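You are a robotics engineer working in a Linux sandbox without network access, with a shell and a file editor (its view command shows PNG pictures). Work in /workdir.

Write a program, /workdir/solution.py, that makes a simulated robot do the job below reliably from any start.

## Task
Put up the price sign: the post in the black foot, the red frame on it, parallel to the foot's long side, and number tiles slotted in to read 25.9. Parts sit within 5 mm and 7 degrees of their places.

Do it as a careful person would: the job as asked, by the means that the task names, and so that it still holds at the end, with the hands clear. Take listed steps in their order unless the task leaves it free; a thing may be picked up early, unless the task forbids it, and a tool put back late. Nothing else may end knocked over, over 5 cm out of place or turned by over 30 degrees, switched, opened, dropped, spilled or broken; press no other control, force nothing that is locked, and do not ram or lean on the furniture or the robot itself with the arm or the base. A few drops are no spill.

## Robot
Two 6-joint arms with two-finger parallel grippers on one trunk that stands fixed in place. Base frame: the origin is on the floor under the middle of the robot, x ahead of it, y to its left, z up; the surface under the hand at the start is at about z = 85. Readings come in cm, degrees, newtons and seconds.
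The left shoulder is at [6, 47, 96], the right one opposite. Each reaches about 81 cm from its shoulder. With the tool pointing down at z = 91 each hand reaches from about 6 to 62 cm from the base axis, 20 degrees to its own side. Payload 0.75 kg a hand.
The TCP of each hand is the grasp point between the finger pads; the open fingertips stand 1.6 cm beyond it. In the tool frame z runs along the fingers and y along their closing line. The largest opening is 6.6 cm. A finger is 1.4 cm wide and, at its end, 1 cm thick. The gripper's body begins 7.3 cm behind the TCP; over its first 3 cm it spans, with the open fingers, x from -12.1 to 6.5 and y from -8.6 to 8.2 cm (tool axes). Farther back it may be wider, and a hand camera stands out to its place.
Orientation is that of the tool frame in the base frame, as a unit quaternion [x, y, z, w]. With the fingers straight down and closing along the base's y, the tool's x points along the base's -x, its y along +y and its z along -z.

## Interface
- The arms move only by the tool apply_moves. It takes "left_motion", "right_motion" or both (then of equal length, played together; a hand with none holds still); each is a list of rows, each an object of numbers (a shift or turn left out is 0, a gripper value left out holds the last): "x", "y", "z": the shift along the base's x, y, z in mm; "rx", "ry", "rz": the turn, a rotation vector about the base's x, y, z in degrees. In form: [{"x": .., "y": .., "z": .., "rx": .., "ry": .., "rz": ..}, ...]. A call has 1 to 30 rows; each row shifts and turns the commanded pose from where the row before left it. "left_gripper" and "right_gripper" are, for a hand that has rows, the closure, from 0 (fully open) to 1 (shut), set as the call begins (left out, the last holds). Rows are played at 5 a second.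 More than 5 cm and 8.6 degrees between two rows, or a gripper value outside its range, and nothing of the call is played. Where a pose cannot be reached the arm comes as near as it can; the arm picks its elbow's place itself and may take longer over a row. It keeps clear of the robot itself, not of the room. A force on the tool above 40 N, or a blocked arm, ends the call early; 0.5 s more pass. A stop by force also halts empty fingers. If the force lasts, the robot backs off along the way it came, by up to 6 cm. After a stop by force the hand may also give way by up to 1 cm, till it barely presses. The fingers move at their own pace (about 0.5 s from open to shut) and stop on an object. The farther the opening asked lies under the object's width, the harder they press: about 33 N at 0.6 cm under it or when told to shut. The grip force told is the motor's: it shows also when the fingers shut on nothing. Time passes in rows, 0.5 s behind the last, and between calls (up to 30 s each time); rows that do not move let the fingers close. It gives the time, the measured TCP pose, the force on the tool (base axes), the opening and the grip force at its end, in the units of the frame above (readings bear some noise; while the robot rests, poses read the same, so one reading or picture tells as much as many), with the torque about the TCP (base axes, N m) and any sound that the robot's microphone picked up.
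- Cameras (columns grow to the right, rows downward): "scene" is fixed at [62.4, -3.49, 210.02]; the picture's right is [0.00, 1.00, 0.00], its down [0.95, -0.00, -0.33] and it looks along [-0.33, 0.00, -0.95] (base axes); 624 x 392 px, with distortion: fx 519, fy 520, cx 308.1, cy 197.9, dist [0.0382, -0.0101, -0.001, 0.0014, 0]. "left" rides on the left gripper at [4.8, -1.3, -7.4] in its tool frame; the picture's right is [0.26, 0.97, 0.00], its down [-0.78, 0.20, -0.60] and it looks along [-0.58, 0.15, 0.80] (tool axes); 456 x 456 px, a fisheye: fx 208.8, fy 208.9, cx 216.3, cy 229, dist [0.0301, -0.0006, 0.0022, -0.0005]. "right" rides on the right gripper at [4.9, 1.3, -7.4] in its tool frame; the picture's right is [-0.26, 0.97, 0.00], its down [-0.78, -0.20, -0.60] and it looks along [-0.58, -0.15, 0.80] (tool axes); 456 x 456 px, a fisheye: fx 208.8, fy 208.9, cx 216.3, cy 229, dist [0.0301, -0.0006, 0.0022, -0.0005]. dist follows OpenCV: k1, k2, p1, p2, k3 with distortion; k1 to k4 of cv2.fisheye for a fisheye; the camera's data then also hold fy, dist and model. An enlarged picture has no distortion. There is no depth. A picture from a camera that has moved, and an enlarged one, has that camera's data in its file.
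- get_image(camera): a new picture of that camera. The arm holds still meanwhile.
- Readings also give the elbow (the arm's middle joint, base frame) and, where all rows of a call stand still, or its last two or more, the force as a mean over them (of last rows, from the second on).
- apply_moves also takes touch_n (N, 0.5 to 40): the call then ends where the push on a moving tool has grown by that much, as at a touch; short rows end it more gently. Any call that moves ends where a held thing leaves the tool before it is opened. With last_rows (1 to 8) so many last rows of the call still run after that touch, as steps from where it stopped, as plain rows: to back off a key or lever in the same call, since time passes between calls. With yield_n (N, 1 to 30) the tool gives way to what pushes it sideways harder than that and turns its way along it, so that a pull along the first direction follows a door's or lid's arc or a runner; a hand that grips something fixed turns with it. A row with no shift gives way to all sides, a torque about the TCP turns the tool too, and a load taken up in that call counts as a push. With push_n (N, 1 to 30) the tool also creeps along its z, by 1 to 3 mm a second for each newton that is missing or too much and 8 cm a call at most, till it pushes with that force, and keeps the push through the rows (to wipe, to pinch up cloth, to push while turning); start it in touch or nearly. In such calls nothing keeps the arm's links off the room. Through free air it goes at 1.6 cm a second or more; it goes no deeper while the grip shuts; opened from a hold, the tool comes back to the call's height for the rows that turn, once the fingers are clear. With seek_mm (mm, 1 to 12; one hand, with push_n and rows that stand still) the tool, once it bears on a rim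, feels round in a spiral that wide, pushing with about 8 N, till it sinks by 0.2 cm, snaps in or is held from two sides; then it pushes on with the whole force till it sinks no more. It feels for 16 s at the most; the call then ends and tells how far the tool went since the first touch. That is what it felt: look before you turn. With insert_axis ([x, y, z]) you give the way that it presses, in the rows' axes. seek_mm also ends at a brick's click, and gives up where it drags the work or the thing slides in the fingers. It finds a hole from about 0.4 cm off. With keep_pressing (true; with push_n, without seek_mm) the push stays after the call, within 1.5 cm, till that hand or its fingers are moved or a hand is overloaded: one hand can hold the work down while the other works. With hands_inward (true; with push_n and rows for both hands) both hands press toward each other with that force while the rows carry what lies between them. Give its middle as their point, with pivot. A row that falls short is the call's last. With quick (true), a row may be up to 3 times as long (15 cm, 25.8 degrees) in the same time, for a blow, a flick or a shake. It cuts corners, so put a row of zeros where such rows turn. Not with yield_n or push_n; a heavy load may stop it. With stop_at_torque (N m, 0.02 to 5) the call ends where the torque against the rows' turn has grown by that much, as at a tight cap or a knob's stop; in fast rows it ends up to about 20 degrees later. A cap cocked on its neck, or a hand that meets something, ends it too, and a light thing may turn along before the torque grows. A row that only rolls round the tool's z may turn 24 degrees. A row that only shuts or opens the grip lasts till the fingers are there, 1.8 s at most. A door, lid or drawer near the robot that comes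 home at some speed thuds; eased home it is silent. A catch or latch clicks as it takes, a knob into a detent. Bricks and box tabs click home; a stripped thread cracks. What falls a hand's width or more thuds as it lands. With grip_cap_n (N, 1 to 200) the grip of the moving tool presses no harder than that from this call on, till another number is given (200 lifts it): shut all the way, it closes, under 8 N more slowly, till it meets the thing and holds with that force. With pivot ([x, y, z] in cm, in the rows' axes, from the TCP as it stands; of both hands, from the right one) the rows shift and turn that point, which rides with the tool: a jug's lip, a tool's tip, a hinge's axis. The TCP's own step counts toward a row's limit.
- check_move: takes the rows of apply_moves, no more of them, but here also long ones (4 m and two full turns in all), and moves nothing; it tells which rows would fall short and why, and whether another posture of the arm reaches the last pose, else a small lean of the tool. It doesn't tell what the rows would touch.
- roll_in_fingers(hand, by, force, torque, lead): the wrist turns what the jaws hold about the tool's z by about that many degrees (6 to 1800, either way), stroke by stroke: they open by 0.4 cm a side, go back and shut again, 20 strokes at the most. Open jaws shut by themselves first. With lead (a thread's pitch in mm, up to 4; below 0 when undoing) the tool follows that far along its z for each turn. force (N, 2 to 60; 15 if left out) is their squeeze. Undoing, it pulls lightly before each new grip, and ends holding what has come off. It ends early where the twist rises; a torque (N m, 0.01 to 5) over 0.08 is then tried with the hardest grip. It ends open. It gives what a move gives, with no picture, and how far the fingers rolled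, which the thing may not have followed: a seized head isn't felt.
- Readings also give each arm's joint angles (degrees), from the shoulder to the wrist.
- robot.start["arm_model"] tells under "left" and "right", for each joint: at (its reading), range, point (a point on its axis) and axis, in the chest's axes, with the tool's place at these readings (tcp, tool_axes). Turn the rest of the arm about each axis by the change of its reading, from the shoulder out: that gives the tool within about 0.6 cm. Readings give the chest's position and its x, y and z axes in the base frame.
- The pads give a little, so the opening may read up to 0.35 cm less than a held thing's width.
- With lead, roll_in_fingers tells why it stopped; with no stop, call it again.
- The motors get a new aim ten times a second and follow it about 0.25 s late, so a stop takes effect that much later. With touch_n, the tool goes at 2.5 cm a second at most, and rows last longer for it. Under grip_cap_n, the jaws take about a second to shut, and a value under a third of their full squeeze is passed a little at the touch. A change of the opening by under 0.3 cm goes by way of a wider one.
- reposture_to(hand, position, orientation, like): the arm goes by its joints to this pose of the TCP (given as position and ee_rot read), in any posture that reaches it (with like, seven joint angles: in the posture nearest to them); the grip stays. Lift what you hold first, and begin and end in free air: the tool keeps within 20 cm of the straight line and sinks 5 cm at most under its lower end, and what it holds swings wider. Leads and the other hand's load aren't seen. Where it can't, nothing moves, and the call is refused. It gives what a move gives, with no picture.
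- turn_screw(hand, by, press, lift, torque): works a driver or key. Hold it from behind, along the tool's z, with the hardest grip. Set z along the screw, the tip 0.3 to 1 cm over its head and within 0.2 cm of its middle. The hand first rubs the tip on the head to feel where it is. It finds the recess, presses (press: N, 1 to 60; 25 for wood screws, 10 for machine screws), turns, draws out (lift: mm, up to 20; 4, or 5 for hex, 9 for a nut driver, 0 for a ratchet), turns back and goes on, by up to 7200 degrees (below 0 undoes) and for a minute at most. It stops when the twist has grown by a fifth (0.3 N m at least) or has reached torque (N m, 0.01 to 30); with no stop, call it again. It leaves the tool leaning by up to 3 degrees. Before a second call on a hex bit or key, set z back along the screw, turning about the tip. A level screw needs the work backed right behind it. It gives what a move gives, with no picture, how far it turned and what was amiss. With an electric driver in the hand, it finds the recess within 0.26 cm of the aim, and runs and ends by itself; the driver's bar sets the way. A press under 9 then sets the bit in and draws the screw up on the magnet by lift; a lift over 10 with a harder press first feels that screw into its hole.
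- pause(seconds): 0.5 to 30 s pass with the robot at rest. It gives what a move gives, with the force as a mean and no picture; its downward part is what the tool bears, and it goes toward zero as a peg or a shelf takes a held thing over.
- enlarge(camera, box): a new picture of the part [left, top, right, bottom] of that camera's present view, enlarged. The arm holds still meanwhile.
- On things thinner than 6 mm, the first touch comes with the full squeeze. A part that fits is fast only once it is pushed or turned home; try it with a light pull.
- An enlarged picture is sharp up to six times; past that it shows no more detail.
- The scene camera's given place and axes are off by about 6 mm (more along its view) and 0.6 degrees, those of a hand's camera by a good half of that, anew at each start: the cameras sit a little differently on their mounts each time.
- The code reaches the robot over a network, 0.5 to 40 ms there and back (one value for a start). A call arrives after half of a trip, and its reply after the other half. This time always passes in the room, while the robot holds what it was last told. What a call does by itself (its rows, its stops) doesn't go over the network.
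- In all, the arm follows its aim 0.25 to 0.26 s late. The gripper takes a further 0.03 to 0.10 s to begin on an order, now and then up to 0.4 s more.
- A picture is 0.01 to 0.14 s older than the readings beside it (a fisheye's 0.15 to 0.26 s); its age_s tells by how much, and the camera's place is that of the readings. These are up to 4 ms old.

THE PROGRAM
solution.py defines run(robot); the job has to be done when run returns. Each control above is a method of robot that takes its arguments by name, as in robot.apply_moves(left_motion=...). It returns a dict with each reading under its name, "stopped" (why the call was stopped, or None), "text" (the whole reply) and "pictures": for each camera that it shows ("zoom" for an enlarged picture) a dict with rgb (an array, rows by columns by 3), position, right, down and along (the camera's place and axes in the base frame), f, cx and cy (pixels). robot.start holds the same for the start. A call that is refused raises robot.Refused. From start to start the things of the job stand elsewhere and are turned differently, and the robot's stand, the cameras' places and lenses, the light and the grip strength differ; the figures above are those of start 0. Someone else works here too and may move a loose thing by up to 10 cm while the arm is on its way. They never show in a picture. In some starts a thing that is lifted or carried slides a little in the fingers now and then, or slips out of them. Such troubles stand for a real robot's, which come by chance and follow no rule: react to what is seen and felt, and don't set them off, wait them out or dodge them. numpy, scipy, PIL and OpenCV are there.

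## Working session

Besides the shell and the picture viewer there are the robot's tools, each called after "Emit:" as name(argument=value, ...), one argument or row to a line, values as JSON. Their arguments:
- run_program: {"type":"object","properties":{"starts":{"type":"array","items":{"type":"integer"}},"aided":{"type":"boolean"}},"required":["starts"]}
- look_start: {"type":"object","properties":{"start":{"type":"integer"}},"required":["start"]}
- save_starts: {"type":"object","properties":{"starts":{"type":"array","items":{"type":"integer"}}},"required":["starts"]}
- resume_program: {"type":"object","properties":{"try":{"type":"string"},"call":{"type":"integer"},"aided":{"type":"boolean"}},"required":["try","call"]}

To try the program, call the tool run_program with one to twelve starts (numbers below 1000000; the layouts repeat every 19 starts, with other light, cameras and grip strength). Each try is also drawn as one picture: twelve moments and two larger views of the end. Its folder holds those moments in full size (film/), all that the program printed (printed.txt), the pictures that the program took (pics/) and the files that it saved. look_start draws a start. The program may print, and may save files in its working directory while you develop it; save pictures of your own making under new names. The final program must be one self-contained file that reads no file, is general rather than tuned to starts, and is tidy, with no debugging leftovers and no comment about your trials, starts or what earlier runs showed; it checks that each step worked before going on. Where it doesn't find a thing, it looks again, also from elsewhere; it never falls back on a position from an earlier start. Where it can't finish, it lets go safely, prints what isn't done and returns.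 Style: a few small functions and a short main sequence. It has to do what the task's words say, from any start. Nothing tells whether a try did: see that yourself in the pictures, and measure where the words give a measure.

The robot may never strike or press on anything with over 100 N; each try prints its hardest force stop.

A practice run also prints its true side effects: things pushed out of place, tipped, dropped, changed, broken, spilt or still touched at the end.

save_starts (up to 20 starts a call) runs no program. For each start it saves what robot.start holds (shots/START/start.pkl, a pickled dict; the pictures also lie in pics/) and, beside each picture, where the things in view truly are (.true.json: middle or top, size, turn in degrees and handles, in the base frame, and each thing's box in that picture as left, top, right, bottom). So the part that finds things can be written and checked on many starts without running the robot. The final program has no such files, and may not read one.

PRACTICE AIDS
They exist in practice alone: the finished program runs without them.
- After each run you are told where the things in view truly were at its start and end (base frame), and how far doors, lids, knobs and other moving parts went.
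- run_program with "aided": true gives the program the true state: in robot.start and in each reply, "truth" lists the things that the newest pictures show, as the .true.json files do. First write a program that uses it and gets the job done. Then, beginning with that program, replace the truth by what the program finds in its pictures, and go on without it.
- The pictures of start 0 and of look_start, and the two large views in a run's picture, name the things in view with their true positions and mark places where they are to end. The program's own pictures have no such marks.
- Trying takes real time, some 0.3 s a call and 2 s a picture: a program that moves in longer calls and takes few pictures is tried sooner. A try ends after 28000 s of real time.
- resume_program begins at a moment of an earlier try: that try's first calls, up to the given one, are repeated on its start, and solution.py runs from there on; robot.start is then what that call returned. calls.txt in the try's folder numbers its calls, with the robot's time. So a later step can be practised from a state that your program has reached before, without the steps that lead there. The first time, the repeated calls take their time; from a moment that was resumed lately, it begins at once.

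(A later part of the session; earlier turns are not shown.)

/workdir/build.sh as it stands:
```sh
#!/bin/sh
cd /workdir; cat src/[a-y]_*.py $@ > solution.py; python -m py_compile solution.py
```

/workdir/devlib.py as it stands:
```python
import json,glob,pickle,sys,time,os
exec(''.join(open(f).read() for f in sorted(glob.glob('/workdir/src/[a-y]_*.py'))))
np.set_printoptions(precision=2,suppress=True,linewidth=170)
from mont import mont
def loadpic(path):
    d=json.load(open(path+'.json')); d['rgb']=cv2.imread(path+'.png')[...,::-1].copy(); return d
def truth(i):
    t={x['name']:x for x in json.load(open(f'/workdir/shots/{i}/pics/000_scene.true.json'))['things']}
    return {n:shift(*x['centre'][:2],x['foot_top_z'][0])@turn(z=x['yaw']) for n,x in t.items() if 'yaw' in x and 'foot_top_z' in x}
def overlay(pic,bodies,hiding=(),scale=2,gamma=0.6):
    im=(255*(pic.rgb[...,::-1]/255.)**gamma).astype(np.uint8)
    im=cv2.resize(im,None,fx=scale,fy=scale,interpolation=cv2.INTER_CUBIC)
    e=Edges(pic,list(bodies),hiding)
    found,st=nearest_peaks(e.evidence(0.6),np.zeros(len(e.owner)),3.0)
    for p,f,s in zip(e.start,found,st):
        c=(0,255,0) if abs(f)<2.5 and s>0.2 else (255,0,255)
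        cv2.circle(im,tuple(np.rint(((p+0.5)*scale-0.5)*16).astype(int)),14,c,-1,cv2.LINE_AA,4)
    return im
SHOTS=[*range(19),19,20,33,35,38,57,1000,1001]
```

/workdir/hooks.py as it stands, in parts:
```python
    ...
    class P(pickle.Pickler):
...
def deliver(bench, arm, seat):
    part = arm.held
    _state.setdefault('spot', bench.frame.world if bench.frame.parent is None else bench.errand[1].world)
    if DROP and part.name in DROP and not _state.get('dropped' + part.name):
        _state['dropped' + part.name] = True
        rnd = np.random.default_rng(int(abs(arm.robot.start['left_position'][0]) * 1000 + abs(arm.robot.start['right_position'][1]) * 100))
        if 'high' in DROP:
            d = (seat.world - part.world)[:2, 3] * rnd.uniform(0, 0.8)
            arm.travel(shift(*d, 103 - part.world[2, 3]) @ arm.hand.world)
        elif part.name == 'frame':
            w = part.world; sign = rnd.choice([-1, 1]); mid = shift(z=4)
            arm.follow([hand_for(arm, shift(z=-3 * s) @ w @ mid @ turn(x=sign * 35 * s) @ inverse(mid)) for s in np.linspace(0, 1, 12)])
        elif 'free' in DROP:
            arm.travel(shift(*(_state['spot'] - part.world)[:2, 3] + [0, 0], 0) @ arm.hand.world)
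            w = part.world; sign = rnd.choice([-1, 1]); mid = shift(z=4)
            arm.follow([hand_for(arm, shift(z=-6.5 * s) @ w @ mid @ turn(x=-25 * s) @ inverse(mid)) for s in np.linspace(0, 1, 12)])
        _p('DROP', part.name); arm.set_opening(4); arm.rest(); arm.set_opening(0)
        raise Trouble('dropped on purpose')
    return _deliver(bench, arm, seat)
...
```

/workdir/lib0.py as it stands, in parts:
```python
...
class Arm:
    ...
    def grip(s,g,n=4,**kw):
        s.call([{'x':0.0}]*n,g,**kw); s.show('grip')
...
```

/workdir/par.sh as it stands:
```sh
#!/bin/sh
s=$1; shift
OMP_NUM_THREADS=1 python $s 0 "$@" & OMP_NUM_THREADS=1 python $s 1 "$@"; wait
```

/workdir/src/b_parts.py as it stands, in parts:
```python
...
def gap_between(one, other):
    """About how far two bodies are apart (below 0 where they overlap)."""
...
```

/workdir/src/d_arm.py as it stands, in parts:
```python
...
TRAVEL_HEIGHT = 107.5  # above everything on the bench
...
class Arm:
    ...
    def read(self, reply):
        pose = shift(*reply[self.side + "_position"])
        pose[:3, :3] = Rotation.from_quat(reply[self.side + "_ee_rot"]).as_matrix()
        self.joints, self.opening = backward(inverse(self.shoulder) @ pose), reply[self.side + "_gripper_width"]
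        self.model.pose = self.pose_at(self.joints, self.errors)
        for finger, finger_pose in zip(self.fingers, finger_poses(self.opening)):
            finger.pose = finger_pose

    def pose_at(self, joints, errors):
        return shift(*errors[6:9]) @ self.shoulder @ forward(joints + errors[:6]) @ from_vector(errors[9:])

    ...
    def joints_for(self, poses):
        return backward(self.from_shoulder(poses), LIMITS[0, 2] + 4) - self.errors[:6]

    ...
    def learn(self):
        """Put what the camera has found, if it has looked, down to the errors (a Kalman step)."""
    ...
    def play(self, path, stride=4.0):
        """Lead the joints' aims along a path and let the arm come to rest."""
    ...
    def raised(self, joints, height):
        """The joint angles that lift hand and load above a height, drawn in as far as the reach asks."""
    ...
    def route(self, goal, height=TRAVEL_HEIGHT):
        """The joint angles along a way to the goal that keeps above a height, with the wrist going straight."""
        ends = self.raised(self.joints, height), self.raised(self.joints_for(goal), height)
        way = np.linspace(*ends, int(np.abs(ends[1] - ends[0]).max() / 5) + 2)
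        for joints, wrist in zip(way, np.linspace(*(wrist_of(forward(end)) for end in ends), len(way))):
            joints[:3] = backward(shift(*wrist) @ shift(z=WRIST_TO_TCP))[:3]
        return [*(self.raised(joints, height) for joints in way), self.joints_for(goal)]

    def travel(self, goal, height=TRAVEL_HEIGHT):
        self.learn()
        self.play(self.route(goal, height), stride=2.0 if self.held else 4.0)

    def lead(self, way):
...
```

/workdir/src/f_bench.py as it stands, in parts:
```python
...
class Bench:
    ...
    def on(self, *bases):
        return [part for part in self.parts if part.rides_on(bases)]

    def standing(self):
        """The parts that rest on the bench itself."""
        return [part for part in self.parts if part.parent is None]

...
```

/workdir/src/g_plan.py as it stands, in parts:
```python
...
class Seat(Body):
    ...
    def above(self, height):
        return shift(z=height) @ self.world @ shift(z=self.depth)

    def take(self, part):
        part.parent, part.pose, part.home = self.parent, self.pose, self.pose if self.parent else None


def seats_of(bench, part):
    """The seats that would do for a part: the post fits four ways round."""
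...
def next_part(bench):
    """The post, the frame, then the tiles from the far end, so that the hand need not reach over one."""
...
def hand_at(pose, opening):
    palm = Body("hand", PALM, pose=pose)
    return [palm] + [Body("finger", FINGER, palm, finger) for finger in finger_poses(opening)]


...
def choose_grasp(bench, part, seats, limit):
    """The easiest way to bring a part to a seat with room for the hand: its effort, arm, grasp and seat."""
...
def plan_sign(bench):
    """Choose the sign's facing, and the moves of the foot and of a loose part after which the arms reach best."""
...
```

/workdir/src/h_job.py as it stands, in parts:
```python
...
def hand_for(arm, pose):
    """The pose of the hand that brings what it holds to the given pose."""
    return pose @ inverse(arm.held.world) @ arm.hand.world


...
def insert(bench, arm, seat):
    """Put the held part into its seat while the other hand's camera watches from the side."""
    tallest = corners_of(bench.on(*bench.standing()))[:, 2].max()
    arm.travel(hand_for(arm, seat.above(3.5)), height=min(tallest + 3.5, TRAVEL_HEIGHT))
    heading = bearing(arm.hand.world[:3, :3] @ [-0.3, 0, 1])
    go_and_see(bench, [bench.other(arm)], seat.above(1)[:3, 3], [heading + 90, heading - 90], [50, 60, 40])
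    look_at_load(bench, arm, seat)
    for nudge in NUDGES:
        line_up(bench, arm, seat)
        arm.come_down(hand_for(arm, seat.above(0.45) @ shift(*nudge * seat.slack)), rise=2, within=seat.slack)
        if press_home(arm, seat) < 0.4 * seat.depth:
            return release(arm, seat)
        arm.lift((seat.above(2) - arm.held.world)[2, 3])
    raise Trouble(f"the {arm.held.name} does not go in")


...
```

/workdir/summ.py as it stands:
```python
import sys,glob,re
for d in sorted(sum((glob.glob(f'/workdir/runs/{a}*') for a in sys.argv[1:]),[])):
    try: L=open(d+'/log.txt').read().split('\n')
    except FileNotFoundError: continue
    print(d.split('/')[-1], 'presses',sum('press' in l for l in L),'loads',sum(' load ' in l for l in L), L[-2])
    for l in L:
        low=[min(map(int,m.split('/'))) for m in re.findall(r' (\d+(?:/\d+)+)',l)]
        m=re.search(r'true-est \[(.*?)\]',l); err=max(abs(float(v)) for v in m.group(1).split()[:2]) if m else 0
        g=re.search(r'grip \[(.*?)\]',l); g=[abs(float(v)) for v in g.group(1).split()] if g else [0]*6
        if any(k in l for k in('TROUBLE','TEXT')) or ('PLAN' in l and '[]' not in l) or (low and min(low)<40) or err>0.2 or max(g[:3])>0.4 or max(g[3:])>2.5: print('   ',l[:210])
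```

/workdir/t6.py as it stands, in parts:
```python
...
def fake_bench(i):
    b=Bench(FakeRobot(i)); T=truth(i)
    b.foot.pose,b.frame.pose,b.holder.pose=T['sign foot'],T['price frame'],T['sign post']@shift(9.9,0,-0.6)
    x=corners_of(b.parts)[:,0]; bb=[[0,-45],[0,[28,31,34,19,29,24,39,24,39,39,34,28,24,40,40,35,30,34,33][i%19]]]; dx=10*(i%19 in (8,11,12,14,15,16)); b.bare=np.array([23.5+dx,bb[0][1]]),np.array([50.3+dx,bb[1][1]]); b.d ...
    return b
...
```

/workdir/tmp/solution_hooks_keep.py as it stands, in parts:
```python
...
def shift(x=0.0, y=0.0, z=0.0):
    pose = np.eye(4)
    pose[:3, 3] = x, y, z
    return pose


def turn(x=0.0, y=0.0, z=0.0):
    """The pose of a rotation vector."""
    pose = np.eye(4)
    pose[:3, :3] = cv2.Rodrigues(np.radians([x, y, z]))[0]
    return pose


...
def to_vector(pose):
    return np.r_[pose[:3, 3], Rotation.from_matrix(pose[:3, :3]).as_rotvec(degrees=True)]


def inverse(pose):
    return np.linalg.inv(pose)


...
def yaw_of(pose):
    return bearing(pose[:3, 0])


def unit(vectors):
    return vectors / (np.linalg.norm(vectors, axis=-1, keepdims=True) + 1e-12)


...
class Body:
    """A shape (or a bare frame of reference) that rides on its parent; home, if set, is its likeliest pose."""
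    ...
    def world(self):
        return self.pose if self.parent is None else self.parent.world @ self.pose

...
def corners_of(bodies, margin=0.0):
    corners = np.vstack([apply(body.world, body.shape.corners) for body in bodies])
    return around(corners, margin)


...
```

```bash
cd /workdir && cat > t62.py <<'E'
from t6 import *
def straight(a,goal,H,long):
    S=a.held.world; g=inverse(S)@a.hand.world; E=goal@inverse(g); ang=yaw_of(inverse(S)@E)
    if long: ang-=360*np.sign(ang)
    n=int(abs(ang)/5)+8
    J=a.joints_for([shift(*(s*(E-S)[:3,3]))@S@turn(z=s*ang)@g for s in np.linspace(0,1,n)])
    return [*(a.raised(j,H) for j in J),a.joints_for(goal)]
for i in range(int(sys.argv[1]),19,2):
    b=fake_bench(i)
    for _ in range(6):
        moves=plan_sign(b)
        if not moves: break
        moves[0][0].pose=moves[0][1]
    out=[]
    while p:=next_part(b):
        e,a,g,s=choose_grasp(b,p,seats_of(b,p),1.7)
        a.joints=a.joints_for(shift(z=7.5)@p.world@g); a.model.pose=a.pose_at(a.joints,a.errors); a.held=p; p.parent,p.pose=a.grip,inverse(g); a.grip.pose=np.eye(4)
        others=b.on(*b.standing()); top=corners_of(others)[:,2].max(); res=[]; H=min(top+3.5,TRAVEL_HEIGHT); goal=s.above(3.5)@g
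        for R in (a.route(goal,H),straight(a,goal,H,0),straight(a,goal,H,1)):
            R=np.array([a.joints,*R]); W=np.array([a.pose_at(j,a.errors)@inverse(g) for j in R]); st=np.abs(np.diff(R[1:-1],axis=0)).max()
            res.append('z%.0f t%.0f x%.0f st%.0f'%(W[:,2,3].max(),np.degrees(np.arccos(W[:,2,2].clip(-1,1))).max(),W[:,0,3].min()-b.bare[0][0],st) if st<40 else '-')
        if float(res[0].split()[1][1:])>20: out.append(p.name+': '+' / '.join(res))
        a.held=None; s.take(p)
    print(i,' | '.join(out),flush=True)
E
./par.sh t62.py
```

```text
0 
2 
1 
3 
5 frame: z106 t33 x8 st7 / z101 t0 x8 st9 / - | tile: z108 t58 x-0 st6 / z106 t0 x11 st14 / - | tile: z109 t38 x5 st6 / z108 t0 x7 st8 / - | tile: z109 t61 x-3 st6 / z108 t0 x2 st15 / -
4 frame: z107 t46 x9 st6 / z101 t7 x10 st10 / - | tile: z108 t59 x3 st6 / z106 t0 x13 st12 / - | tile: z109 t39 x5 st6 / z108 t0 x9 st8 / - | tile: z109 t55 x1 st6 / z108 t0 x4 st11 / -
7 frame: z105 t29 x8 st7 / z101 t0 x8 st10 / - | tile: z108 t51 x-1 st7 / z106 t0 x11 st14 / - | tile: z109 t33 x5 st6 / z108 t0 x7 st9 / - | tile: z109 t53 x-3 st7 / z108 t0 x2 st15 / -
9 
6 
11 frame: z107 t43 x5 st9 / z101 t0 x12 st23 / -
13 tile: z107 t22 x10 st6 / z106 t0 x12 st9 / -
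15 post: z97 t22 x5 st6 / z96 t0 x8 st7 / - | tile: z107 t41 x2 st7 / z106 t0 x8 st11 / - | tile: z108 t24 x6 st6 / z108 t0 x9 st7 / - | tile: z109 t37 x1 st6 / z108 t0 x4 st10 / -
17 tile: z107 t37 x6 st7 / z106 t0 x15 st11 / - | tile: z108 t22 x12 st6 / z108 t0 x13 st7 / - | tile: z109 t34 x5 st6 / z108 t0 x8 st11 / -
8 
10 
12 frame: z108 t51 x-6 st9 / z101 t0 x8 st32 / -
14 frame: z107 t47 x-1 st6 / - / z101 t3 x4 st8
16 frame: z108 t57 x1 st8 / z101 t0 x11 st28 / -
18 tile: z108 t49 x3 st6 / z106 t0 x13 st12 / - | tile: z109 t31 x8 st6 / z108 t0 x10 st8 / - | tile: z109 t46 x2 st6 / z108 t0 x4 st11 / -
```

```bash
cd /workdir && python - <<'E'
def sub(f,a,b):
    s=open(f).read(); assert s.count(a)==1,(f,a,s.count(a)); open(f,'w').write(s.replace(a,b))
d='src/d_arm.py'
sub(d,'''    def travel(self, goal, height=TRAVEL_HEIGHT):
        self.learn()
        self.play(self.route(goal, height), stride=2.0 if self.held else 4.0)
''','''    def straight_route(self, goal, height):
        """A route on which the load goes straight and turns about one axis, unless the wrist would have to flip."""
        start, grasp = self.held.world, inverse(self.held.world) @ self.hand.world
        end = goal @ inverse(grasp)
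        short = to_vector(inverse(start) @ end)[3:]
        for rotation in (short, short - 360 * unit(short)):
            poses = [shift(*(share * (end - start)[:3, 3])) @ start @ turn(*(share * rotation)) @ grasp
                     for share in np.linspace(0, 1, int(np.linalg.norm(rotation) / 4) + 16)]
            way = [self.raised(joints, height) for joints in self.joints_for(poses)]
            if np.abs(np.diff(way, axis=0)).max() < 25:
                return [*way, self.joints_for(goal)]
        return self.route(goal, height)

    def travel(self, goal):
        self.learn()
        self.play(self.route(goal), stride=2.0 if self.held else 4.0)

    def carry(self, goal, height):
        self.learn()
        self.play(self.straight_route(goal, height), stride=2.0)
''')
sub('src/h_job.py','arm.travel(hand_for(arm, seat.above(3.5)), height=','arm.carry(hand_for(arm, seat.above(3.5)), height=')
E
cat > t62.py <<'E'
from t6 import *
for i in range(int(sys.argv[1]),19,2):
    b=fake_bench(i)
    for _ in range(6):
        moves=plan_sign(b)
        if not moves: break
        moves[0][0].pose=moves[0][1]
    out=[]
    while p:=next_part(b):
        e,a,g,s=choose_grasp(b,p,seats_of(b,p),1.7)
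        a.joints=a.joints_for(shift(z=7.5)@p.world@g); a.model.pose=a.pose_at(a.joints,a.errors); a.held=p; p.parent,p.pose=a.grip,inverse(g); a.grip.pose=np.eye(4)
        others=b.on(*b.standing()); top=corners_of(others)[:,2].max(); H=min(top+3.5,TRAVEL_HEIGHT); goal=s.above(3.5)@g
        R=np.array([a.joints,*a.straight_route(goal,H)]); P=[a.pose_at(j,a.errors) for j in R]; W=np.array([w@inverse(g) for w in P]); st=np.abs(np.diff(R[1:-1],axis=0)).max()
        gap=min(gap_between(x,o) for w in P[1::2] for x in [Body('p',p.shape,pose=w@inverse(g)),*hand_at(w,1)] for o in others)
        t=np.degrees(np.arccos(W[:,2,2].clip(-1,1))).max(); near=min(np.linalg.norm(w[:2,3]) for w in P)
        if t>5 or st>12 or gap<2.2 or R[:,4].min()<25: out.append(p.name+': z%.0f t%.0f x%.0f st%.0f bend%.0f gap%.1f n%d lean%.0f'%(W[:,2,3].max(),t,W[:,0,3].min()-b.bare[0][0],st,R[:,4].min(),gap,len(R),R[:,1].max()))
        a.held=None; s.take(p)
    if out: print(i,' | '.join(out),flush=True)
E
./par.sh t62.py; ./build.sh hooks.py; awk 'length>120' src/*.py; python -c "print([(s,s%19) for s in range(322,345)])"
```

```text
0 tile: z108 t0 x10 st2 bend68 gap1.6 n22 lean29 | tile: z108 t0 x10 st3 bend73 gap1.6 n22 lean23
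2 tile: z108 t0 x15 st3 bend68 gap1.6 n20 lean33 | tile: z108 t0 x15 st3 bend69 gap1.6 n20 lean24
3 tile: z108 t10 x13 st2 bend80 gap3.0 n47 lean38
4 frame: z101 t7 x10 st7 bend42 gap3.5 n57 lean46 | tile: z108 t0 x9 st5 bend56 gap1.6 n48 lean37 | tile: z108 t0 x4 st7 bend48 gap1.6 n48 lean33
7 tile: z108 t0 x2 st10 bend42 gap1.6 n38 lean36
11 frame: z101 t0 x12 st14 bend16 gap3.5 n35 lean47
15 tile: z108 t0 x4 st6 bend48 gap1.6 n40 lean28
8 frame: z102 t17 x9 st3 bend86 gap3.5 n31 lean47
10 tile: z108 t0 x11 st4 bend62 gap1.6 n24 lean41 | tile: z108 t0 x14 st4 bend77 gap1.6 n24 lean37
12 frame: z101 t0 x8 st22 bend11 gap3.5 n37 lean54
16 frame: z101 t0 x11 st20 bend11 gap3.5 n49 lean42 | tile: z108 t0 x11 st2 bend65 gap1.6 n18 lean35
[(322, 18), (323, 0), (324, 1), (325, 2), (326, 3), (327, 4), (328, 5), (329, 6), (330, 7), (331, 8), (332, 9), (333, 10), (334, 11), (335, 12), (336, 13), (337, 14), (338, 15), (339, 16), (340, 17), (341, 18), (342, 0), (343, 1), (344, 2)]
```

Emit:
run_program(
  starts=[327,330,331,334,335,337,339,350],
  aided=true,
)

```text
start 327: the program ran to its end; ended at 762 s after 366 calls; force stops 0; side effects: none; picture: runs/050_start327/film.png
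truly, at the start (base frame, cm): sign foot middle [36.1, 0.0, 86.9], turned -17.0 degrees; sign post middle [30.7, -15.5, 91.1], turned -63.0 degrees; price frame middle [36.2, 19.2, 88.8], turned 19.0 degrees; number two tile middle [36.2, -32.9, 88.9], turned -63.0 degrees; number five tile middle [35.7, -19.3, 88.9], turned -63.0 degrees; number nine tile middle [41.3, -30.4, 88.9], turned -63.0 degrees; number eight tile middle [30.7, -21.8, 88.9], turned -63.0 degrees; number one tile middle [33.5, -27.3, 88.9], turned -63.0 degrees; number four tile middle [38.5, -24.8, 88.9], turned -63.0 degrees; tile holder middle [35.1, -24.3, 86.2], turned -63.0 degrees; power switch middle [52.7, 20.5, 90.0], turned to 10.0 degrees (shut -10.0, open 10.0); clear key middle [57.5, 18.0, 89.9], slid to -0.0 (shut 0.0, open 0.3); print key middle [57.5, 23.0, 89.9], slid to -0.0 (shut 0.0, open 0.3); price station middle [66.5, 11.5, 95.7], turned -90.0 degrees; left bench drawer middle [42.2, -21.2, 69.1], slid to 0.0 (shut 0.0, open 38.0); right-foot cream plush mule middle [67.0, -17.6, 88.8], turned -87.0 degrees
truly, at the end (base frame, cm): sign foot middle [32.7, -2.8, 86.9], turned -5.0 degrees; sign post middle [32.7, -2.8, 91.7], turned -5.0 degrees; price frame middle [32.7, -2.8, 98.6], turned 175.0 degrees; number two tile middle [36.0, -3.1, 101.1], turned 175.0 degrees; number five tile middle [31.5, -2.7, 101.1], turned 175.0 degrees; number nine tile middle [26.5, -2.3, 101.1], turned 175.0 degrees; number one tile middle [33.4, -27.3, 88.9], turned -63.0 degrees; number eight tile middle [30.7, -21.8, 88.9], turned -64.0 degrees; number four tile middle [38.4, -24.8, 88.9], turned -63.0 degrees; tile holder middle [35.0, -24.3, 86.2], turned -64.0 degrees
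truly, parts that move: power switch turns from -10 (shut) to 10 (open) degrees: 10 at the start, 10 to 10 on the way, 10 at the end; clear key slides from 0 (shut) to 3 (open) mm: -0 at the start, -0 to -0 on the way, -0 at the end; print key slides from 0 (shut) to 3 (open) mm: -0 at the start, -0 to -0 on the way, -0 at the end; left bench drawer slides from 0 (shut) to 380 (open) mm: 0 at the start, 0 to 0 on the way, 0 at the end; printer lid turns from 0 (shut) to 105 (open) degrees: -0 at the start, -0 to -0 on the way, -0 at the end; right bench drawer slides from 0 (shut) to 380 (open) mm: 0 at the start, 0 to 0 on the way, 0 at the end

start 330: the program ran to its end; ended at 654 s after 315 calls; force stops 0; side effects: none; picture: runs/050_start330/film.png
truly, at the start (base frame, cm): sign foot middle [31.6, 3.8, 86.9], turned -27.0 degrees; sign post middle [39.9, -17.6, 91.1], turned -97.0 degrees; price frame middle [44.6, -1.8, 88.8], turned -102.0 degrees; number two tile middle [34.9, -35.1, 88.9], turned -97.0 degrees; number five tile middle [42.0, -23.5, 88.9], turned -97.0 degrees; number nine tile middle [40.5, -35.8, 88.9], turned -97.0 degrees; number eight tile middle [36.4, -22.8, 88.9], turned -97.0 degrees; number one tile middle [35.7, -29.0, 88.9], turned -97.0 degrees; number four tile middle [41.2, -29.6, 88.9], turned -97.0 degrees; tile holder middle [38.7, -27.3, 86.2], turned -97.0 degrees; power switch middle [52.7, 15.5, 90.0], turned to 10.0 degrees (shut -10.0, open 10.0); clear key middle [57.5, 13.0, 89.9], slid to -0.0 (shut 0.0, open 0.3); print key middle [57.5, 18.0, 89.9], slid to -0.0 (shut 0.0, open 0.3); price station middle [66.5, 6.5, 95.7], turned -90.0 degrees; right-foot cream plush mule middle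 [67.0, -22.6, 88.8], turned -87.0 degrees
truly, at the end (base frame, cm): sign foot middle [31.6, -0.1, 86.9], turned -2.0 degrees; sign post middle [31.6, -0.1, 91.7], turned -92.0 degrees; price frame middle [31.6, -0.1, 98.6], turned 178.0 degrees; number two tile middle [34.9, -0.2, 101.1], turned 178.0 degrees; number five tile middle [30.5, 0.0, 101.1], turned 178.0 degrees; number nine tile middle [25.4, 0.1, 101.1], turned 178.0 degrees; number one tile middle [35.6, -29.0, 88.9], turned -97.0 degrees; number four tile middle [41.2, -29.6, 88.9], turned -97.0 degrees; number eight tile middle [36.4, -22.8, 88.9], turned -97.0 degrees; tile holder middle [38.6, -27.3, 86.2], turned -97.0 degrees
truly, parts that move: power switch turns from -10 (shut) to 10 (open) degrees: 10 at the start, 10 to 10 on the way, 10 at the end; clear key slides from 0 (shut) to 3 (open) mm: -0 at the start, -0 to -0 on the way, -0 at the end; print key slides from 0 (shut) to 3 (open) mm: -0 at the start, -0 to -0 on the way, -0 at the end; left bench drawer slides from 0 (shut) to 380 (open) mm: 0 at the start, 0 to 0 on the way, 0 at the end; printer lid turns from 0 (shut) to 105 (open) degrees: -0 at the start, -0 to -0 on the way, -0 at the end

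start 331: the program ran to its end; ended at 697 s after 327 calls; force stops 0; side effects: none; picture: runs/050_start331/film.png
truly, at the start (base frame, cm): sign foot middle [45.5, 5.8, 86.9], turned 84.0 degrees; sign post middle [40.4, -9.2, 91.1], turned -87.0 degrees; price frame middle [49.4, 21.8, 88.8], turned 168.0 degrees; number two tile middle [38.4, -27.3, 88.9], turned -87.0 degrees; number five tile middle [43.4, -14.6, 88.9], turned -87.0 degrees; number nine tile middle [44.0, -27.0, 88.9], turned -87.0 degrees; number eight tile middle [37.8, -14.9, 88.9], turned -87.0 degrees; number one tile middle [38.1, -21.1, 88.9], turned -87.0 degrees; number four tile middle [43.7, -20.8, 88.9], turned -87.0 degrees; tile holder middle [40.8, -18.9, 86.2], turned -87.0 degrees; power switch middle [62.7, 30.5, 90.0], turned to 10.0 degrees (shut -10.0, open 10.0); clear key middle [67.5, 28.0, 89.9], slid to -0.0 (shut 0.0, open 0.3); print key middle [67.5, 33.0, 89.9], slid to -0.0 (shut 0.0, open 0.3); left bench drawer middle [52.2, -11.2, 69.1], slid to 0.0 (shut 0.0, open 38.0)
truly, at the end (base frame, cm): sign foot middle [39.4, 3.7, 86.9], turned 85.0 degrees; sign post middle [39.4, 3.7, 91.7], turned -95.0 degrees; price frame middle [39.4, 3.7, 98.6], turned -95.0 degrees; number two tile middle [39.7, 6.9, 101.1], turned -95.0 degrees; number five tile middle [39.3, 2.6, 101.1], turned -95.0 degrees; number nine tile middle [38.9, -2.5, 101.1], turned -95.0 degrees; number one tile middle [38.1, -21.1, 88.9], turned -87.0 degrees; number four tile middle [43.7, -20.8, 88.9], turned -87.0 degrees
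truly, parts that move: power switch turns from -10 (shut) to 10 (open) degrees: 10 at the start, 10 to 10 on the way, 10 at the end; clear key slides from 0 (shut) to 3 (open) mm: -0 at the start, -0 to -0 on the way, -0 at the end; print key slides from 0 (shut) to 3 (open) mm: -0 at the start, -0 to -0 on the way, -0 at the end; left bench drawer slides from 0 (shut) to 380 (open) mm: 0 at the start, 0 to 0 on the way, 0 at the end; printer lid turns from 0 (shut) to 105 (open) degrees: -0 at the start, -0 to -0 on the way, -0 at the end; right bench drawer slides from 0 (shut) to 380 (open) mm: 0 at the start, 0 to 0 on the way, 0 at the end

start 334: the program ran to its end; ended at 612 s after 310 calls; force stops 0; side effects: none; picture: runs/050_start334/film.png
truly, at the start (base frame, cm): sign foot middle [45.9, -7.1, 86.9], turned 97.0 degrees; sign post middle [51.8, -23.2, 91.1], turned -106.0 degrees; price frame middle [47.0, 13.7, 88.8], turned 149.0 degrees; number two tile middle [44.0, -39.7, 88.9], turned -106.0 degrees; number five tile middle [52.9, -29.4, 88.9], turned -106.0 degrees; number nine tile middle [49.4, -41.3, 88.9], turned -106.0 degrees; power switch middle [62.7, 15.5, 90.0], turned to 10.0 degrees (shut -10.0, open 10.0); clear key middle [67.5, 13.0, 89.9], slid to -0.0 (shut 0.0, open 0.3); print key middle [67.5, 18.0, 89.9], slid to -0.0 (shut 0.0, open 0.3)
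truly, at the end (base frame, cm): sign foot middle [45.9, -7.1, 86.9], turned 97.0 degrees; sign post middle [45.9, -7.1, 91.7], turned -84.0 degrees; price frame middle [45.9, -7.2, 98.6], turned -84.0 degrees; number two tile middle [45.6, -3.9, 101.1], turned -84.0 degrees; number five tile middle [46.0, -8.2, 101.1], turned -84.0 degrees; number nine tile middle [46.6, -13.4, 101.1], turned -84.0 degrees; number one tile middle [45.7, -33.8, 88.9], turned -106.0 degrees; number four tile middle [51.0, -35.4, 88.9], turned -106.0 degrees; number eight tile middle [47.4, -27.8, 88.9], turned -106.0 degrees; tile holder middle [48.9, -32.7, 86.2], turned -106.0 degrees
truly, parts that move: power switch turns from -10 (shut) to 10 (open) degrees: 10 at the start, 10 to 10 on the way, 10 at the end; clear key slides from 0 (shut) to 3 (open) mm: -0 at the start, -0 to -0 on the way, -0 at the end; print key slides from 0 (shut) to 3 (open) mm: -0 at the start, -0 to -0 on the way, -0 at the end; left bench drawer slides from 0 (shut) to 380 (open) mm: 0 at the start, 0 to 0 on the way, 0 at the end; printer lid turns from 0 (shut) to 105 (open) degrees: -0 at the start, -0 to -0 on the way, -0 at the end

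start 335: the program ran to its end; ended at 558 s after 299 calls; force stops 0; side effects: none; picture: runs/050_start335/film.png
truly, at the start (base frame, cm): sign foot middle [41.6, -8.3, 86.9], turned -101.0 degrees; sign post middle [54.0, -26.1, 91.1], turned -96.0 degrees; price frame middle [45.9, 6.0, 88.8], turned -179.0 degrees; number two tile middle [49.5, -43.8, 88.9], turned -96.0 degrees; number five tile middle [56.2, -32.0, 88.9], turned -96.0 degrees; number nine tile middle [55.0, -44.3, 88.9], turned -96.0 degrees; number eight tile middle [50.7, -31.4, 88.9], turned -96.0 degrees; number one tile middle [50.1, -37.6, 88.9], turned -96.0 degrees; number four tile middle [55.6, -38.2, 88.9], turned -96.0 degrees; tile holder middle [53.0, -35.9, 86.2], turned -96.0 degrees; power switch middle [62.7, 10.5, 90.0], turned to 10.0 degrees (shut -10.0, open 10.0); clear key middle [67.5, 8.0, 89.9], slid to -0.0 (shut 0.0, open 0.3); print key middle [67.5, 13.0, 89.9], slid to -0.0 (shut 0.0, open 0.3)
truly, at the end (base frame, cm): sign foot middle [41.6, -8.3, 86.9], turned -101.0 degrees; sign post middle [41.6, -8.3, 91.7], turned -11.0 degrees; price frame middle [41.6, -8.3, 98.6], turned -101.0 degrees; number two tile middle [42.1, -5.1, 101.1], turned -101.0 degrees; number five tile middle [41.3, -9.4, 101.1], turned -101.0 degrees; number nine tile middle [40.4, -14.5, 101.1], turned -100.0 degrees; number one tile middle [50.0, -37.6, 88.9], turned -96.0 degrees; number eight tile middle [50.6, -31.4, 88.9], turned -96.0 degrees; number four tile middle [55.5, -38.2, 88.9], turned -96.0 degrees; tile holder middle [53.0, -35.9, 86.2], turned -96.0 degrees
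truly, parts that move: power switch turns from -10 (shut) to 10 (open) degrees: 10 at the start, 10 to 10 on the way, 10 at the end; clear key slides from 0 (shut) to 3 (open) mm: -0 at the start, -0 to -0 on the way, -0 at the end; print key slides from 0 (shut) to 3 (open) mm: -0 at the start, -0 to -0 on the way, -0 at the end; left bench drawer slides from 0 (shut) to 380 (open) mm: 0 at the start, 0 to 0 on the way, 0 at the end; printer lid turns from 0 (shut) to 105 (open) degrees: -0 at the start, -0 to -0 on the way, -0 at the end; right bench drawer slides from 0 (shut) to 380 (open) mm: 0 at the start, 0 to 0 on the way, 0 at the end
Setback: the foot is not where it was

start 337: the program ran to its end; ended at 700 s after 332 calls; force stops 0; side effects: none; picture: runs/050_start337/film.png
truly, at the start (base frame, cm): sign foot middle [49.2, 10.0, 86.9], turned 154.0 degrees; sign post middle [47.4, -5.3, 91.1], turned -105.0 degrees; price frame middle [37.6, 11.6, 88.8], turned 86.0 degrees; number two tile middle [39.9, -21.9, 88.9], turned -105.0 degrees; number five tile middle [48.6, -11.4, 88.9], turned -105.0 degrees; number nine tile middle [45.3, -23.4, 88.9], turned -105.0 degrees; number eight tile middle [43.2, -9.9, 88.9], turned -105.0 degrees; number one tile middle [41.6, -15.9, 88.9], turned -105.0 degrees; power switch middle [62.7, 30.5, 90.0], turned to 10.0 degrees (shut -10.0, open 10.0); tile holder middle [44.8, -14.7, 86.2], turned -105.0 degrees; number four tile middle [47.0, -17.4, 88.9], turned -105.0 degrees; right bench drawer middle [52.2, -58.9, 69.1], slid to 0.0 (shut 0.0, open 38.0); clear key middle [67.5, 28.0, 89.9], slid to -0.0 (shut 0.0, open 0.3); print key middle [67.5, 33.0, 89.9], slid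 to -0.0 (shut 0.0, open 0.3)
truly, at the end (base frame, cm): sign foot middle [38.7, 4.1, 86.9], turned 70.0 degrees; sign post middle [38.7, 4.1, 91.7], turned -110.0 degrees; price frame middle [38.7, 4.1, 98.6], turned -110.0 degrees; number two tile middle [39.8, 7.2, 101.1], turned -110.0 degrees; number five tile middle [38.3, 3.1, 101.1], turned -110.0 degrees; number nine tile middle [36.5, -1.8, 101.1], turned -110.0 degrees
truly, parts that move: power switch turns from -10 (shut) to 10 (open) degrees: 10 at the start, 10 to 10 on the way, 10 at the end; right bench drawer slides from 0 (shut) to 380 (open) mm: 0 at the start, 0 to 0 on the way, 0 at the end; clear key slides from 0 (shut) to 3 (open) mm: -0 at the start, -0 to -0 on the way, -0 at the end; print key slides from 0 (shut) to 3 (open) mm: -0 at the start, -0 to -0 on the way, -0 at the end; left bench drawer slides from 0 (shut) to 380 (open) mm: 0 at the start, 0 to 0 on the way, 0 at the end

start 339: the program ran to its end; ended at 641 s after 312 calls; force stops 0; side effects: none; picture: runs/050_start339/film.png
truly, at the start (base frame, cm): sign foot middle [49.9, 0.4, 86.9], turned 33.0 degrees; sign post middle [48.8, -17.3, 91.1], turned -98.0 degrees; price frame middle [48.9, 20.1, 88.8], turned 24.0 degrees; number two tile middle [43.4, -34.7, 88.9], turned -98.0 degrees; number five tile middle [50.8, -23.3, 88.9], turned -98.0 degrees; number nine tile middle [48.9, -35.5, 88.9], turned -98.0 degrees; power switch middle [62.7, 20.5, 90.0], turned to 10.0 degrees (shut -10.0, open 10.0); clear key middle [67.5, 18.0, 89.9], slid to -0.0 (shut 0.0, open 0.3); print key middle [67.5, 23.0, 89.9], slid to -0.0 (shut 0.0, open 0.3); right bench drawer middle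 [52.2, -68.9, 69.1], slid to 0.0 (shut 0.0, open 38.0); number eight tile middle [45.2, -22.4, 88.9], turned -98.0 degrees
truly, at the end (base frame, cm): sign foot middle [45.1, -2.7, 86.9], turned 78.0 degrees; sign post middle [45.1, -2.7, 91.7], turned -12.0 degrees; price frame middle [45.1, -2.8, 98.6], turned -102.0 degrees; number two tile middle [45.7, 0.5, 101.1], turned -102.0 degrees; number five tile middle [44.8, -3.8, 101.1], turned -102.0 degrees; number nine tile middle [43.8, -8.9, 101.1], turned -102.0 degrees; number one tile middle [44.3, -28.6, 88.9], turned -99.0 degrees; number four tile middle [49.8, -29.4, 88.9], turned -99.0 degrees; number eight tile middle [45.2, -22.4, 88.9], turned -99.0 degrees; tile holder middle [47.4, -27.0, 86.2], turned -99.0 degrees
truly, parts that move: power switch turns from -10 (shut) to 10 (open) degrees: 10 at the start, 10 to 10 on the way, 10 at the end; clear key slides from 0 (shut) to 3 (open) mm: -0 at the start, -0 to -0 on the way, -0 at the end; print key slides from 0 (shut) to 3 (open) mm: -0 at the start, -0 to -0 on the way, -0 at the end; right bench drawer slides from 0 (shut) to 380 (open) mm: 0 at the start, 0 to 0 on the way, 0 at the end; left bench drawer slides from 0 (shut) to 380 (open) mm: 0 at the start, 0 to 0 on the way, 0 at the end; printer lid turns from 0 (shut) to 105 (open) degrees: -0 at the start, -0 to -0 on the way, -0 at the end

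start 350: the program ran to its end; ended at 735 s after 347 calls; force stops 0; side effects: none; picture: runs/050_start350/film.png
truly, at the start (base frame, cm): sign foot middle [45.5, 5.8, 86.9], turned 84.0 degrees; sign post middle [40.4, -9.2, 91.1], turned -87.0 degrees; price frame middle [49.4, 21.8, 88.8], turned 168.0 degrees; number two tile middle [38.4, -27.3, 88.9], turned -87.0 degrees; number five tile middle [43.4, -14.6, 88.9], turned -87.0 degrees; number nine tile middle [44.0, -27.0, 88.9], turned -87.0 degrees; number eight tile middle [37.8, -14.9, 88.9], turned -87.0 degrees; number one tile middle [38.1, -21.1, 88.9], turned -87.0 degrees; number four tile middle [43.7, -20.8, 88.9], turned -87.0 degrees; tile holder middle [40.8, -18.9, 86.2], turned -87.0 degrees; power switch middle [62.7, 30.5, 90.0], turned to 10.0 degrees (shut -10.0, open 10.0); clear key middle [67.5, 28.0, 89.9], slid to -0.0 (shut 0.0, open 0.3); left bench drawer middle [52.2, -11.2, 69.1], slid to 0.0 (shut 0.0, open 38.0); print key middle [67.5, 33.0, 89.9], slid to -0.0 (shut 0.0, open 0.3)
truly, at the end (base frame, cm): sign foot middle [41.0, 7.1, 86.9], turned 74.0 degrees; sign post middle [41.0, 7.1, 91.7], turned -106.0 degrees; price frame middle [41.0, 7.0, 98.6], turned -106.0 degrees; number two tile middle [41.9, 10.2, 101.1], turned -106.0 degrees; number five tile middle [40.6, 6.0, 101.1], turned -106.0 degrees; number nine tile middle [39.2, 1.1, 101.1], turned -106.0 degrees; number one tile middle [38.1, -21.1, 88.9], turned -87.0 degrees; number four tile middle [43.7, -20.8, 88.9], turned -87.0 degrees; number eight tile middle [37.8, -14.9, 88.9], turned -87.0 degrees; tile holder middle [40.8, -19.0, 86.2], turned -87.0 degrees
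truly, parts that move: power switch turns from -10 (shut) to 10 (open) degrees: 10 at the start, 10 to 10 on the way, 10 at the end; clear key slides from 0 (shut) to 3 (open) mm: -0 at the start, -0 to -0 on the way, -0 at the end; left bench drawer slides from 0 (shut) to 380 (open) mm: 0 at the start, 0 to 0 on the way, 0 at the end; print key slides from 0 (shut) to 3 (open) mm: -0 at the start, -0 to -0 on the way, -0 at the end; printer lid turns from 0 (shut) to 105 (open) degrees: -0 at the start, -0 to -0 on the way, -0 at the end; right bench drawer slides from 0 (shut) to 380 (open) mm: 0 at the start, 0 to 0 on the way, 0 at the end
```

```bash
cd /workdir && cp -r src old/src14 && python summ.py 050 | cut -c1-200; grep -h " load " runs/050_*/log.txt | awk '{k=$5; if (k!=last) print; last=k}' | cut -c1-110 | head -30
```

```text
050_start327 presses 7 loads 12 [366 762s] END cpu 79
    [48 113s] PLAN 0 [('foot', [-3.0, -3.0], 13)] 3s
    [190 384s] s027 load frame off [-0.16  0.21  1.25  0.65 -0.17 -0.64] grip [-0.00  0.04 -0.10  0.17  0.15 -0.03] 91/47/88/16 88/83/98/97 true-est [-0.07  0.18 -0.20] yaw 1 tilts 1 0
050_start330 presses 5 loads 10 [315 654s] END cpu 79
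    [38 81s] PLAN 0 [('foot', [0.0, -4.0], 26)] 3s
    [133 272s] s022 load frame off [-0.09  0.44  3.27  0.23 -0.26 -0.56] grip [-0.12 -0.00 -0.03  0.63 -0.32  0.44] 93/86/85/97 62/76/88/77 true-est [-0.24  0.10 -0.22] yaw -0 tilts 1 0
050_start331 presses 5 loads 10 [327 697s] END cpu 102
    [36 83s] PLAN 180 [('foot', [-4.0, 0.0], -13)] 16s
    [58 141s] PLAN 180 [('foot', [-3.0, -3.0], 13)] 12s
    [163 362s] s028 load frame off [-0.14 -0.10  1.42  0.48 -0.23 -0.29] grip [ 0.11 -0.01  0.26 -0.08 -2.30  0.07] 97/100/68/100 78/99/99/98 true-est [-0.05  0.22 -0.27] yaw 1 tilts 1 0
    [178 390s]   seated frame True share 1.00 height 0.00 true-est [-0.05  0.24 -0.10] yaw -0 tilts 0 0
    [206 459s] s032 load tile off [ 0.44  0.21  3.00 -2.64 -2.57  1.65] grip [ 0.18 -0.02  0.41 -0.50  1.89 -0.22] 88/89/91/97 78/93/100/99 true-est [-0.01  0.08 -0.03] yaw -1 tilts 4 0
050_start334 presses 6 loads 10 [310 612s] END cpu 78
    [40 84s] PLAN 0 [('frame', [0.0, 0.0], 60)] 4s
    [160 316s]   seated frame True share 0.97 height 0.00 true-est [ 0.06 -0.26 -0.10] yaw -0 tilts 0 0
050_start335 presses 5 loads 10 [299 558s] END cpu 59
    [13 25s] TROUBLE the foot is not where it was
050_start337 presses 6 loads 10 [332 700s] END cpu 93
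    [36 79s] PLAN 180 [('frame', [0.0, 12.0], 0), ('foot', [-10.0, -6.0], -85)] 16s
    [62 152s] PLAN 180 [('foot', [-10.0, -6.0], -85)] 15s
    [205 455s] s032 load tile off [ 0.31  0.56  2.18 -0.22 -1.94 -0.63] grip [ 0.44 -0.01  0.43 -0.07  0.90  0.03] 97/79/100/85 97/93/99/100 true-est [ 0.04  0.02 -0.03] yaw -0 tilts 2 0
    [214 465s] s033 load tile off [-0.05  0.08  1.17 -0.19  0.48 -0.16] grip [ 0.43 -0.01  0.40 -0.43  1.13  0.01] 98/80/100/78 95/91/100/100 true-est [ 0.04 -0.04 -0.01] yaw 0 tilts 0 0
050_start339 presses 5 loads 10 [312 641s] END cpu 77
    [36 80s] PLAN 180 [('foot', [-5.0, -3.0], 45)] 11s
050_start350 presses 5 loads 10 [347 735s] END cpu 96
    [48 115s] PLAN 0 [('foot', [-4.0, 0.0], -13)] 14s
    [69 170s] PLAN 0 [('foot', [-2.0, 0.0], 0)] 7s
    [329 690s] s045 load tile off [ 0.31 -0.06  0.80 -0.44 -1.19 -0.17] grip [ 0.43  0.00  0.21 -0.06  1.37  0.44] 91/97/96/82 98/79/99/99 true-est [-0.01 -0.01  0.01] yaw 0 tilts 2 0
[97 214s] s019 load post off [-0.68 -0.24  3.34 -0.43  1.72  0.84] grip [-0.10 -0.00 -0.00  0.09 -0.43 -0.06] 
[181 374s] s026 load frame off [-0.14  0.05  2.90  0.37 -0.66 -0.18] grip [-0.00  0.04 -0.09  0.20  0.22 -0.02
[233 486s] s031 load tile off [ 0.25 -0.41  3.34  1.82  1.04  0.73] grip [ 0.08 -0.01  0.30 -0.00 -0.14 -0.34]
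[85 181s] s017 load post off [ 0.24 -0.03  3.09 -1.06  0.06  0.54] grip [-0.04 -0.01  0.03 -0.21 -0.20 -0.23] 
[133 272s] s022 load frame off [-0.09  0.44  3.27  0.23 -0.26 -0.56] grip [-0.12 -0.00 -0.03  0.63 -0.32  0.44
[182 373s] s027 load tile off [ 0.06  0.24  3.13 -0.56 -0.35  0.39] grip [-0.16 -0.01  0.17 -0.49 -0.05  0.01]
[103 246s] s022 load post off [ 0.27 -0.38  3.30 -1.60 -0.62  1.44] grip [-0.03 -0.02  0.22 -0.27 -0.03 -0.28]
[154 352s] s027 load frame off [ 0.15  0.03  2.85 -1.82 -1.30 -0.20] grip [ 0.11 -0.01  0.27 -0.07 -2.27  0.04
[206 459s] s032 load tile off [ 0.44  0.21  3.00 -2.64 -2.57  1.65] grip [ 0.18 -0.02  0.41 -0.50  1.89 -0.22]
[89 191s] s017 load post off [ 0.48 -0.06  3.20  0.21 -1.64 -0.67] grip [ 0.01 -0.01  0.17 -0.02 -0.62  0.01] 
[137 282s] s022 load frame off [ 0.24 -0.36  3.06 -1.07  0.15 -0.87] grip [-0.13  0.01  0.03 -0.05  0.02 -0.01
[183 366s] s027 load tile off [ 0.13  0.58  2.84 -1.50 -0.06  0.68] grip [ 0.15 -0.02  0.23 -0.84  0.59 -0.95]
[83 160s] s017 load post off [-0.11 -0.24  3.34  0.60  0.78 -0.05] grip [ 0.06 -0.01 -0.05 -0.32 -0.76 -0.19] 
[130 246s] s022 load frame off [ 0.33 -0.73  3.35 -1.68 -0.05  0.93] grip [ 0.14  0.01  0.06 -0.54  0.45  0.00
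[176 329s] s027 load tile off [ 0.06 -0.09  3.14 -1.79  0.08  1.16] grip [ 0.03 -0.01  0.14 -0.56 -0.05  0.01]
[107 258s] s022 load post off [ 0.25  0.24  2.94  0.25  0.01 -1.51] grip [ 0.23 -0.02  0.23  0.19  0.20  0.53]
[157 359s] s027 load frame off [-0.11 -0.46  2.51 -1.64  1.89  0.12] grip [ 0.05 -0.03  0.08 -0.34  1.74 -0.41
[205 455s] s032 load tile off [ 0.31  0.56  2.18 -0.22 -1.94 -0.63] grip [ 0.44 -0.01  0.43 -0.07  0.90  0.03]
[83 185s] s017 load post off [-0.03 -0.08  3.27 -0.52  0.62  0.07] grip [-0.07 -0.01  0.02 -0.18 -0.54 -0.04] 
[133 291s] s022 load frame off [-0.01 -0.70  3.11 -1.50  0.41 -1.36] grip [-0.11  0.00  0.01  0.06  0.09 -0.30
[184 393s] s027 load tile off [-0.06  0.30  2.81 -1.67 -0.80 -0.23] grip [-0.01 -0.01  0.07 -0.29  0.39 -0.20]
[115 270s] s024 load post off [ 0.42 -0.09  3.17 -1.38 -1.17  0.75] grip [-0.01 -0.01  0.19 -0.21  0.62 -0.24]
[168 377s] s029 load frame off [-0.25  0.23  2.50 -2.58  1.08 -0.24] grip [ 0.06 -0.01 -0.04 -0.06 -0.26  0.04
[219 484s] s034 load tile off [ 0.35  0.17  2.67 -2.21 -2.83  0.90] grip [ 0.22 -0.01  0.39 -0.27  1.37 -0.24]
```

```bash
cd /workdir && sed "s/^DROP = .*/DROP = ('frame', 'high')/; s/103 - part.world\[2, 3\]/101 - part.world[2, 3]/" hooks.py > tmp/hooks_drop.py && ./build.sh tmp/hooks_drop.py && grep -n "^DROP\|101 - part" solution.py
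```

```text
1548:DROP = ('frame', 'high')
1627:            arm.travel(shift(*d, 101 - part.world[2, 3]) @ arm.hand.world)
```

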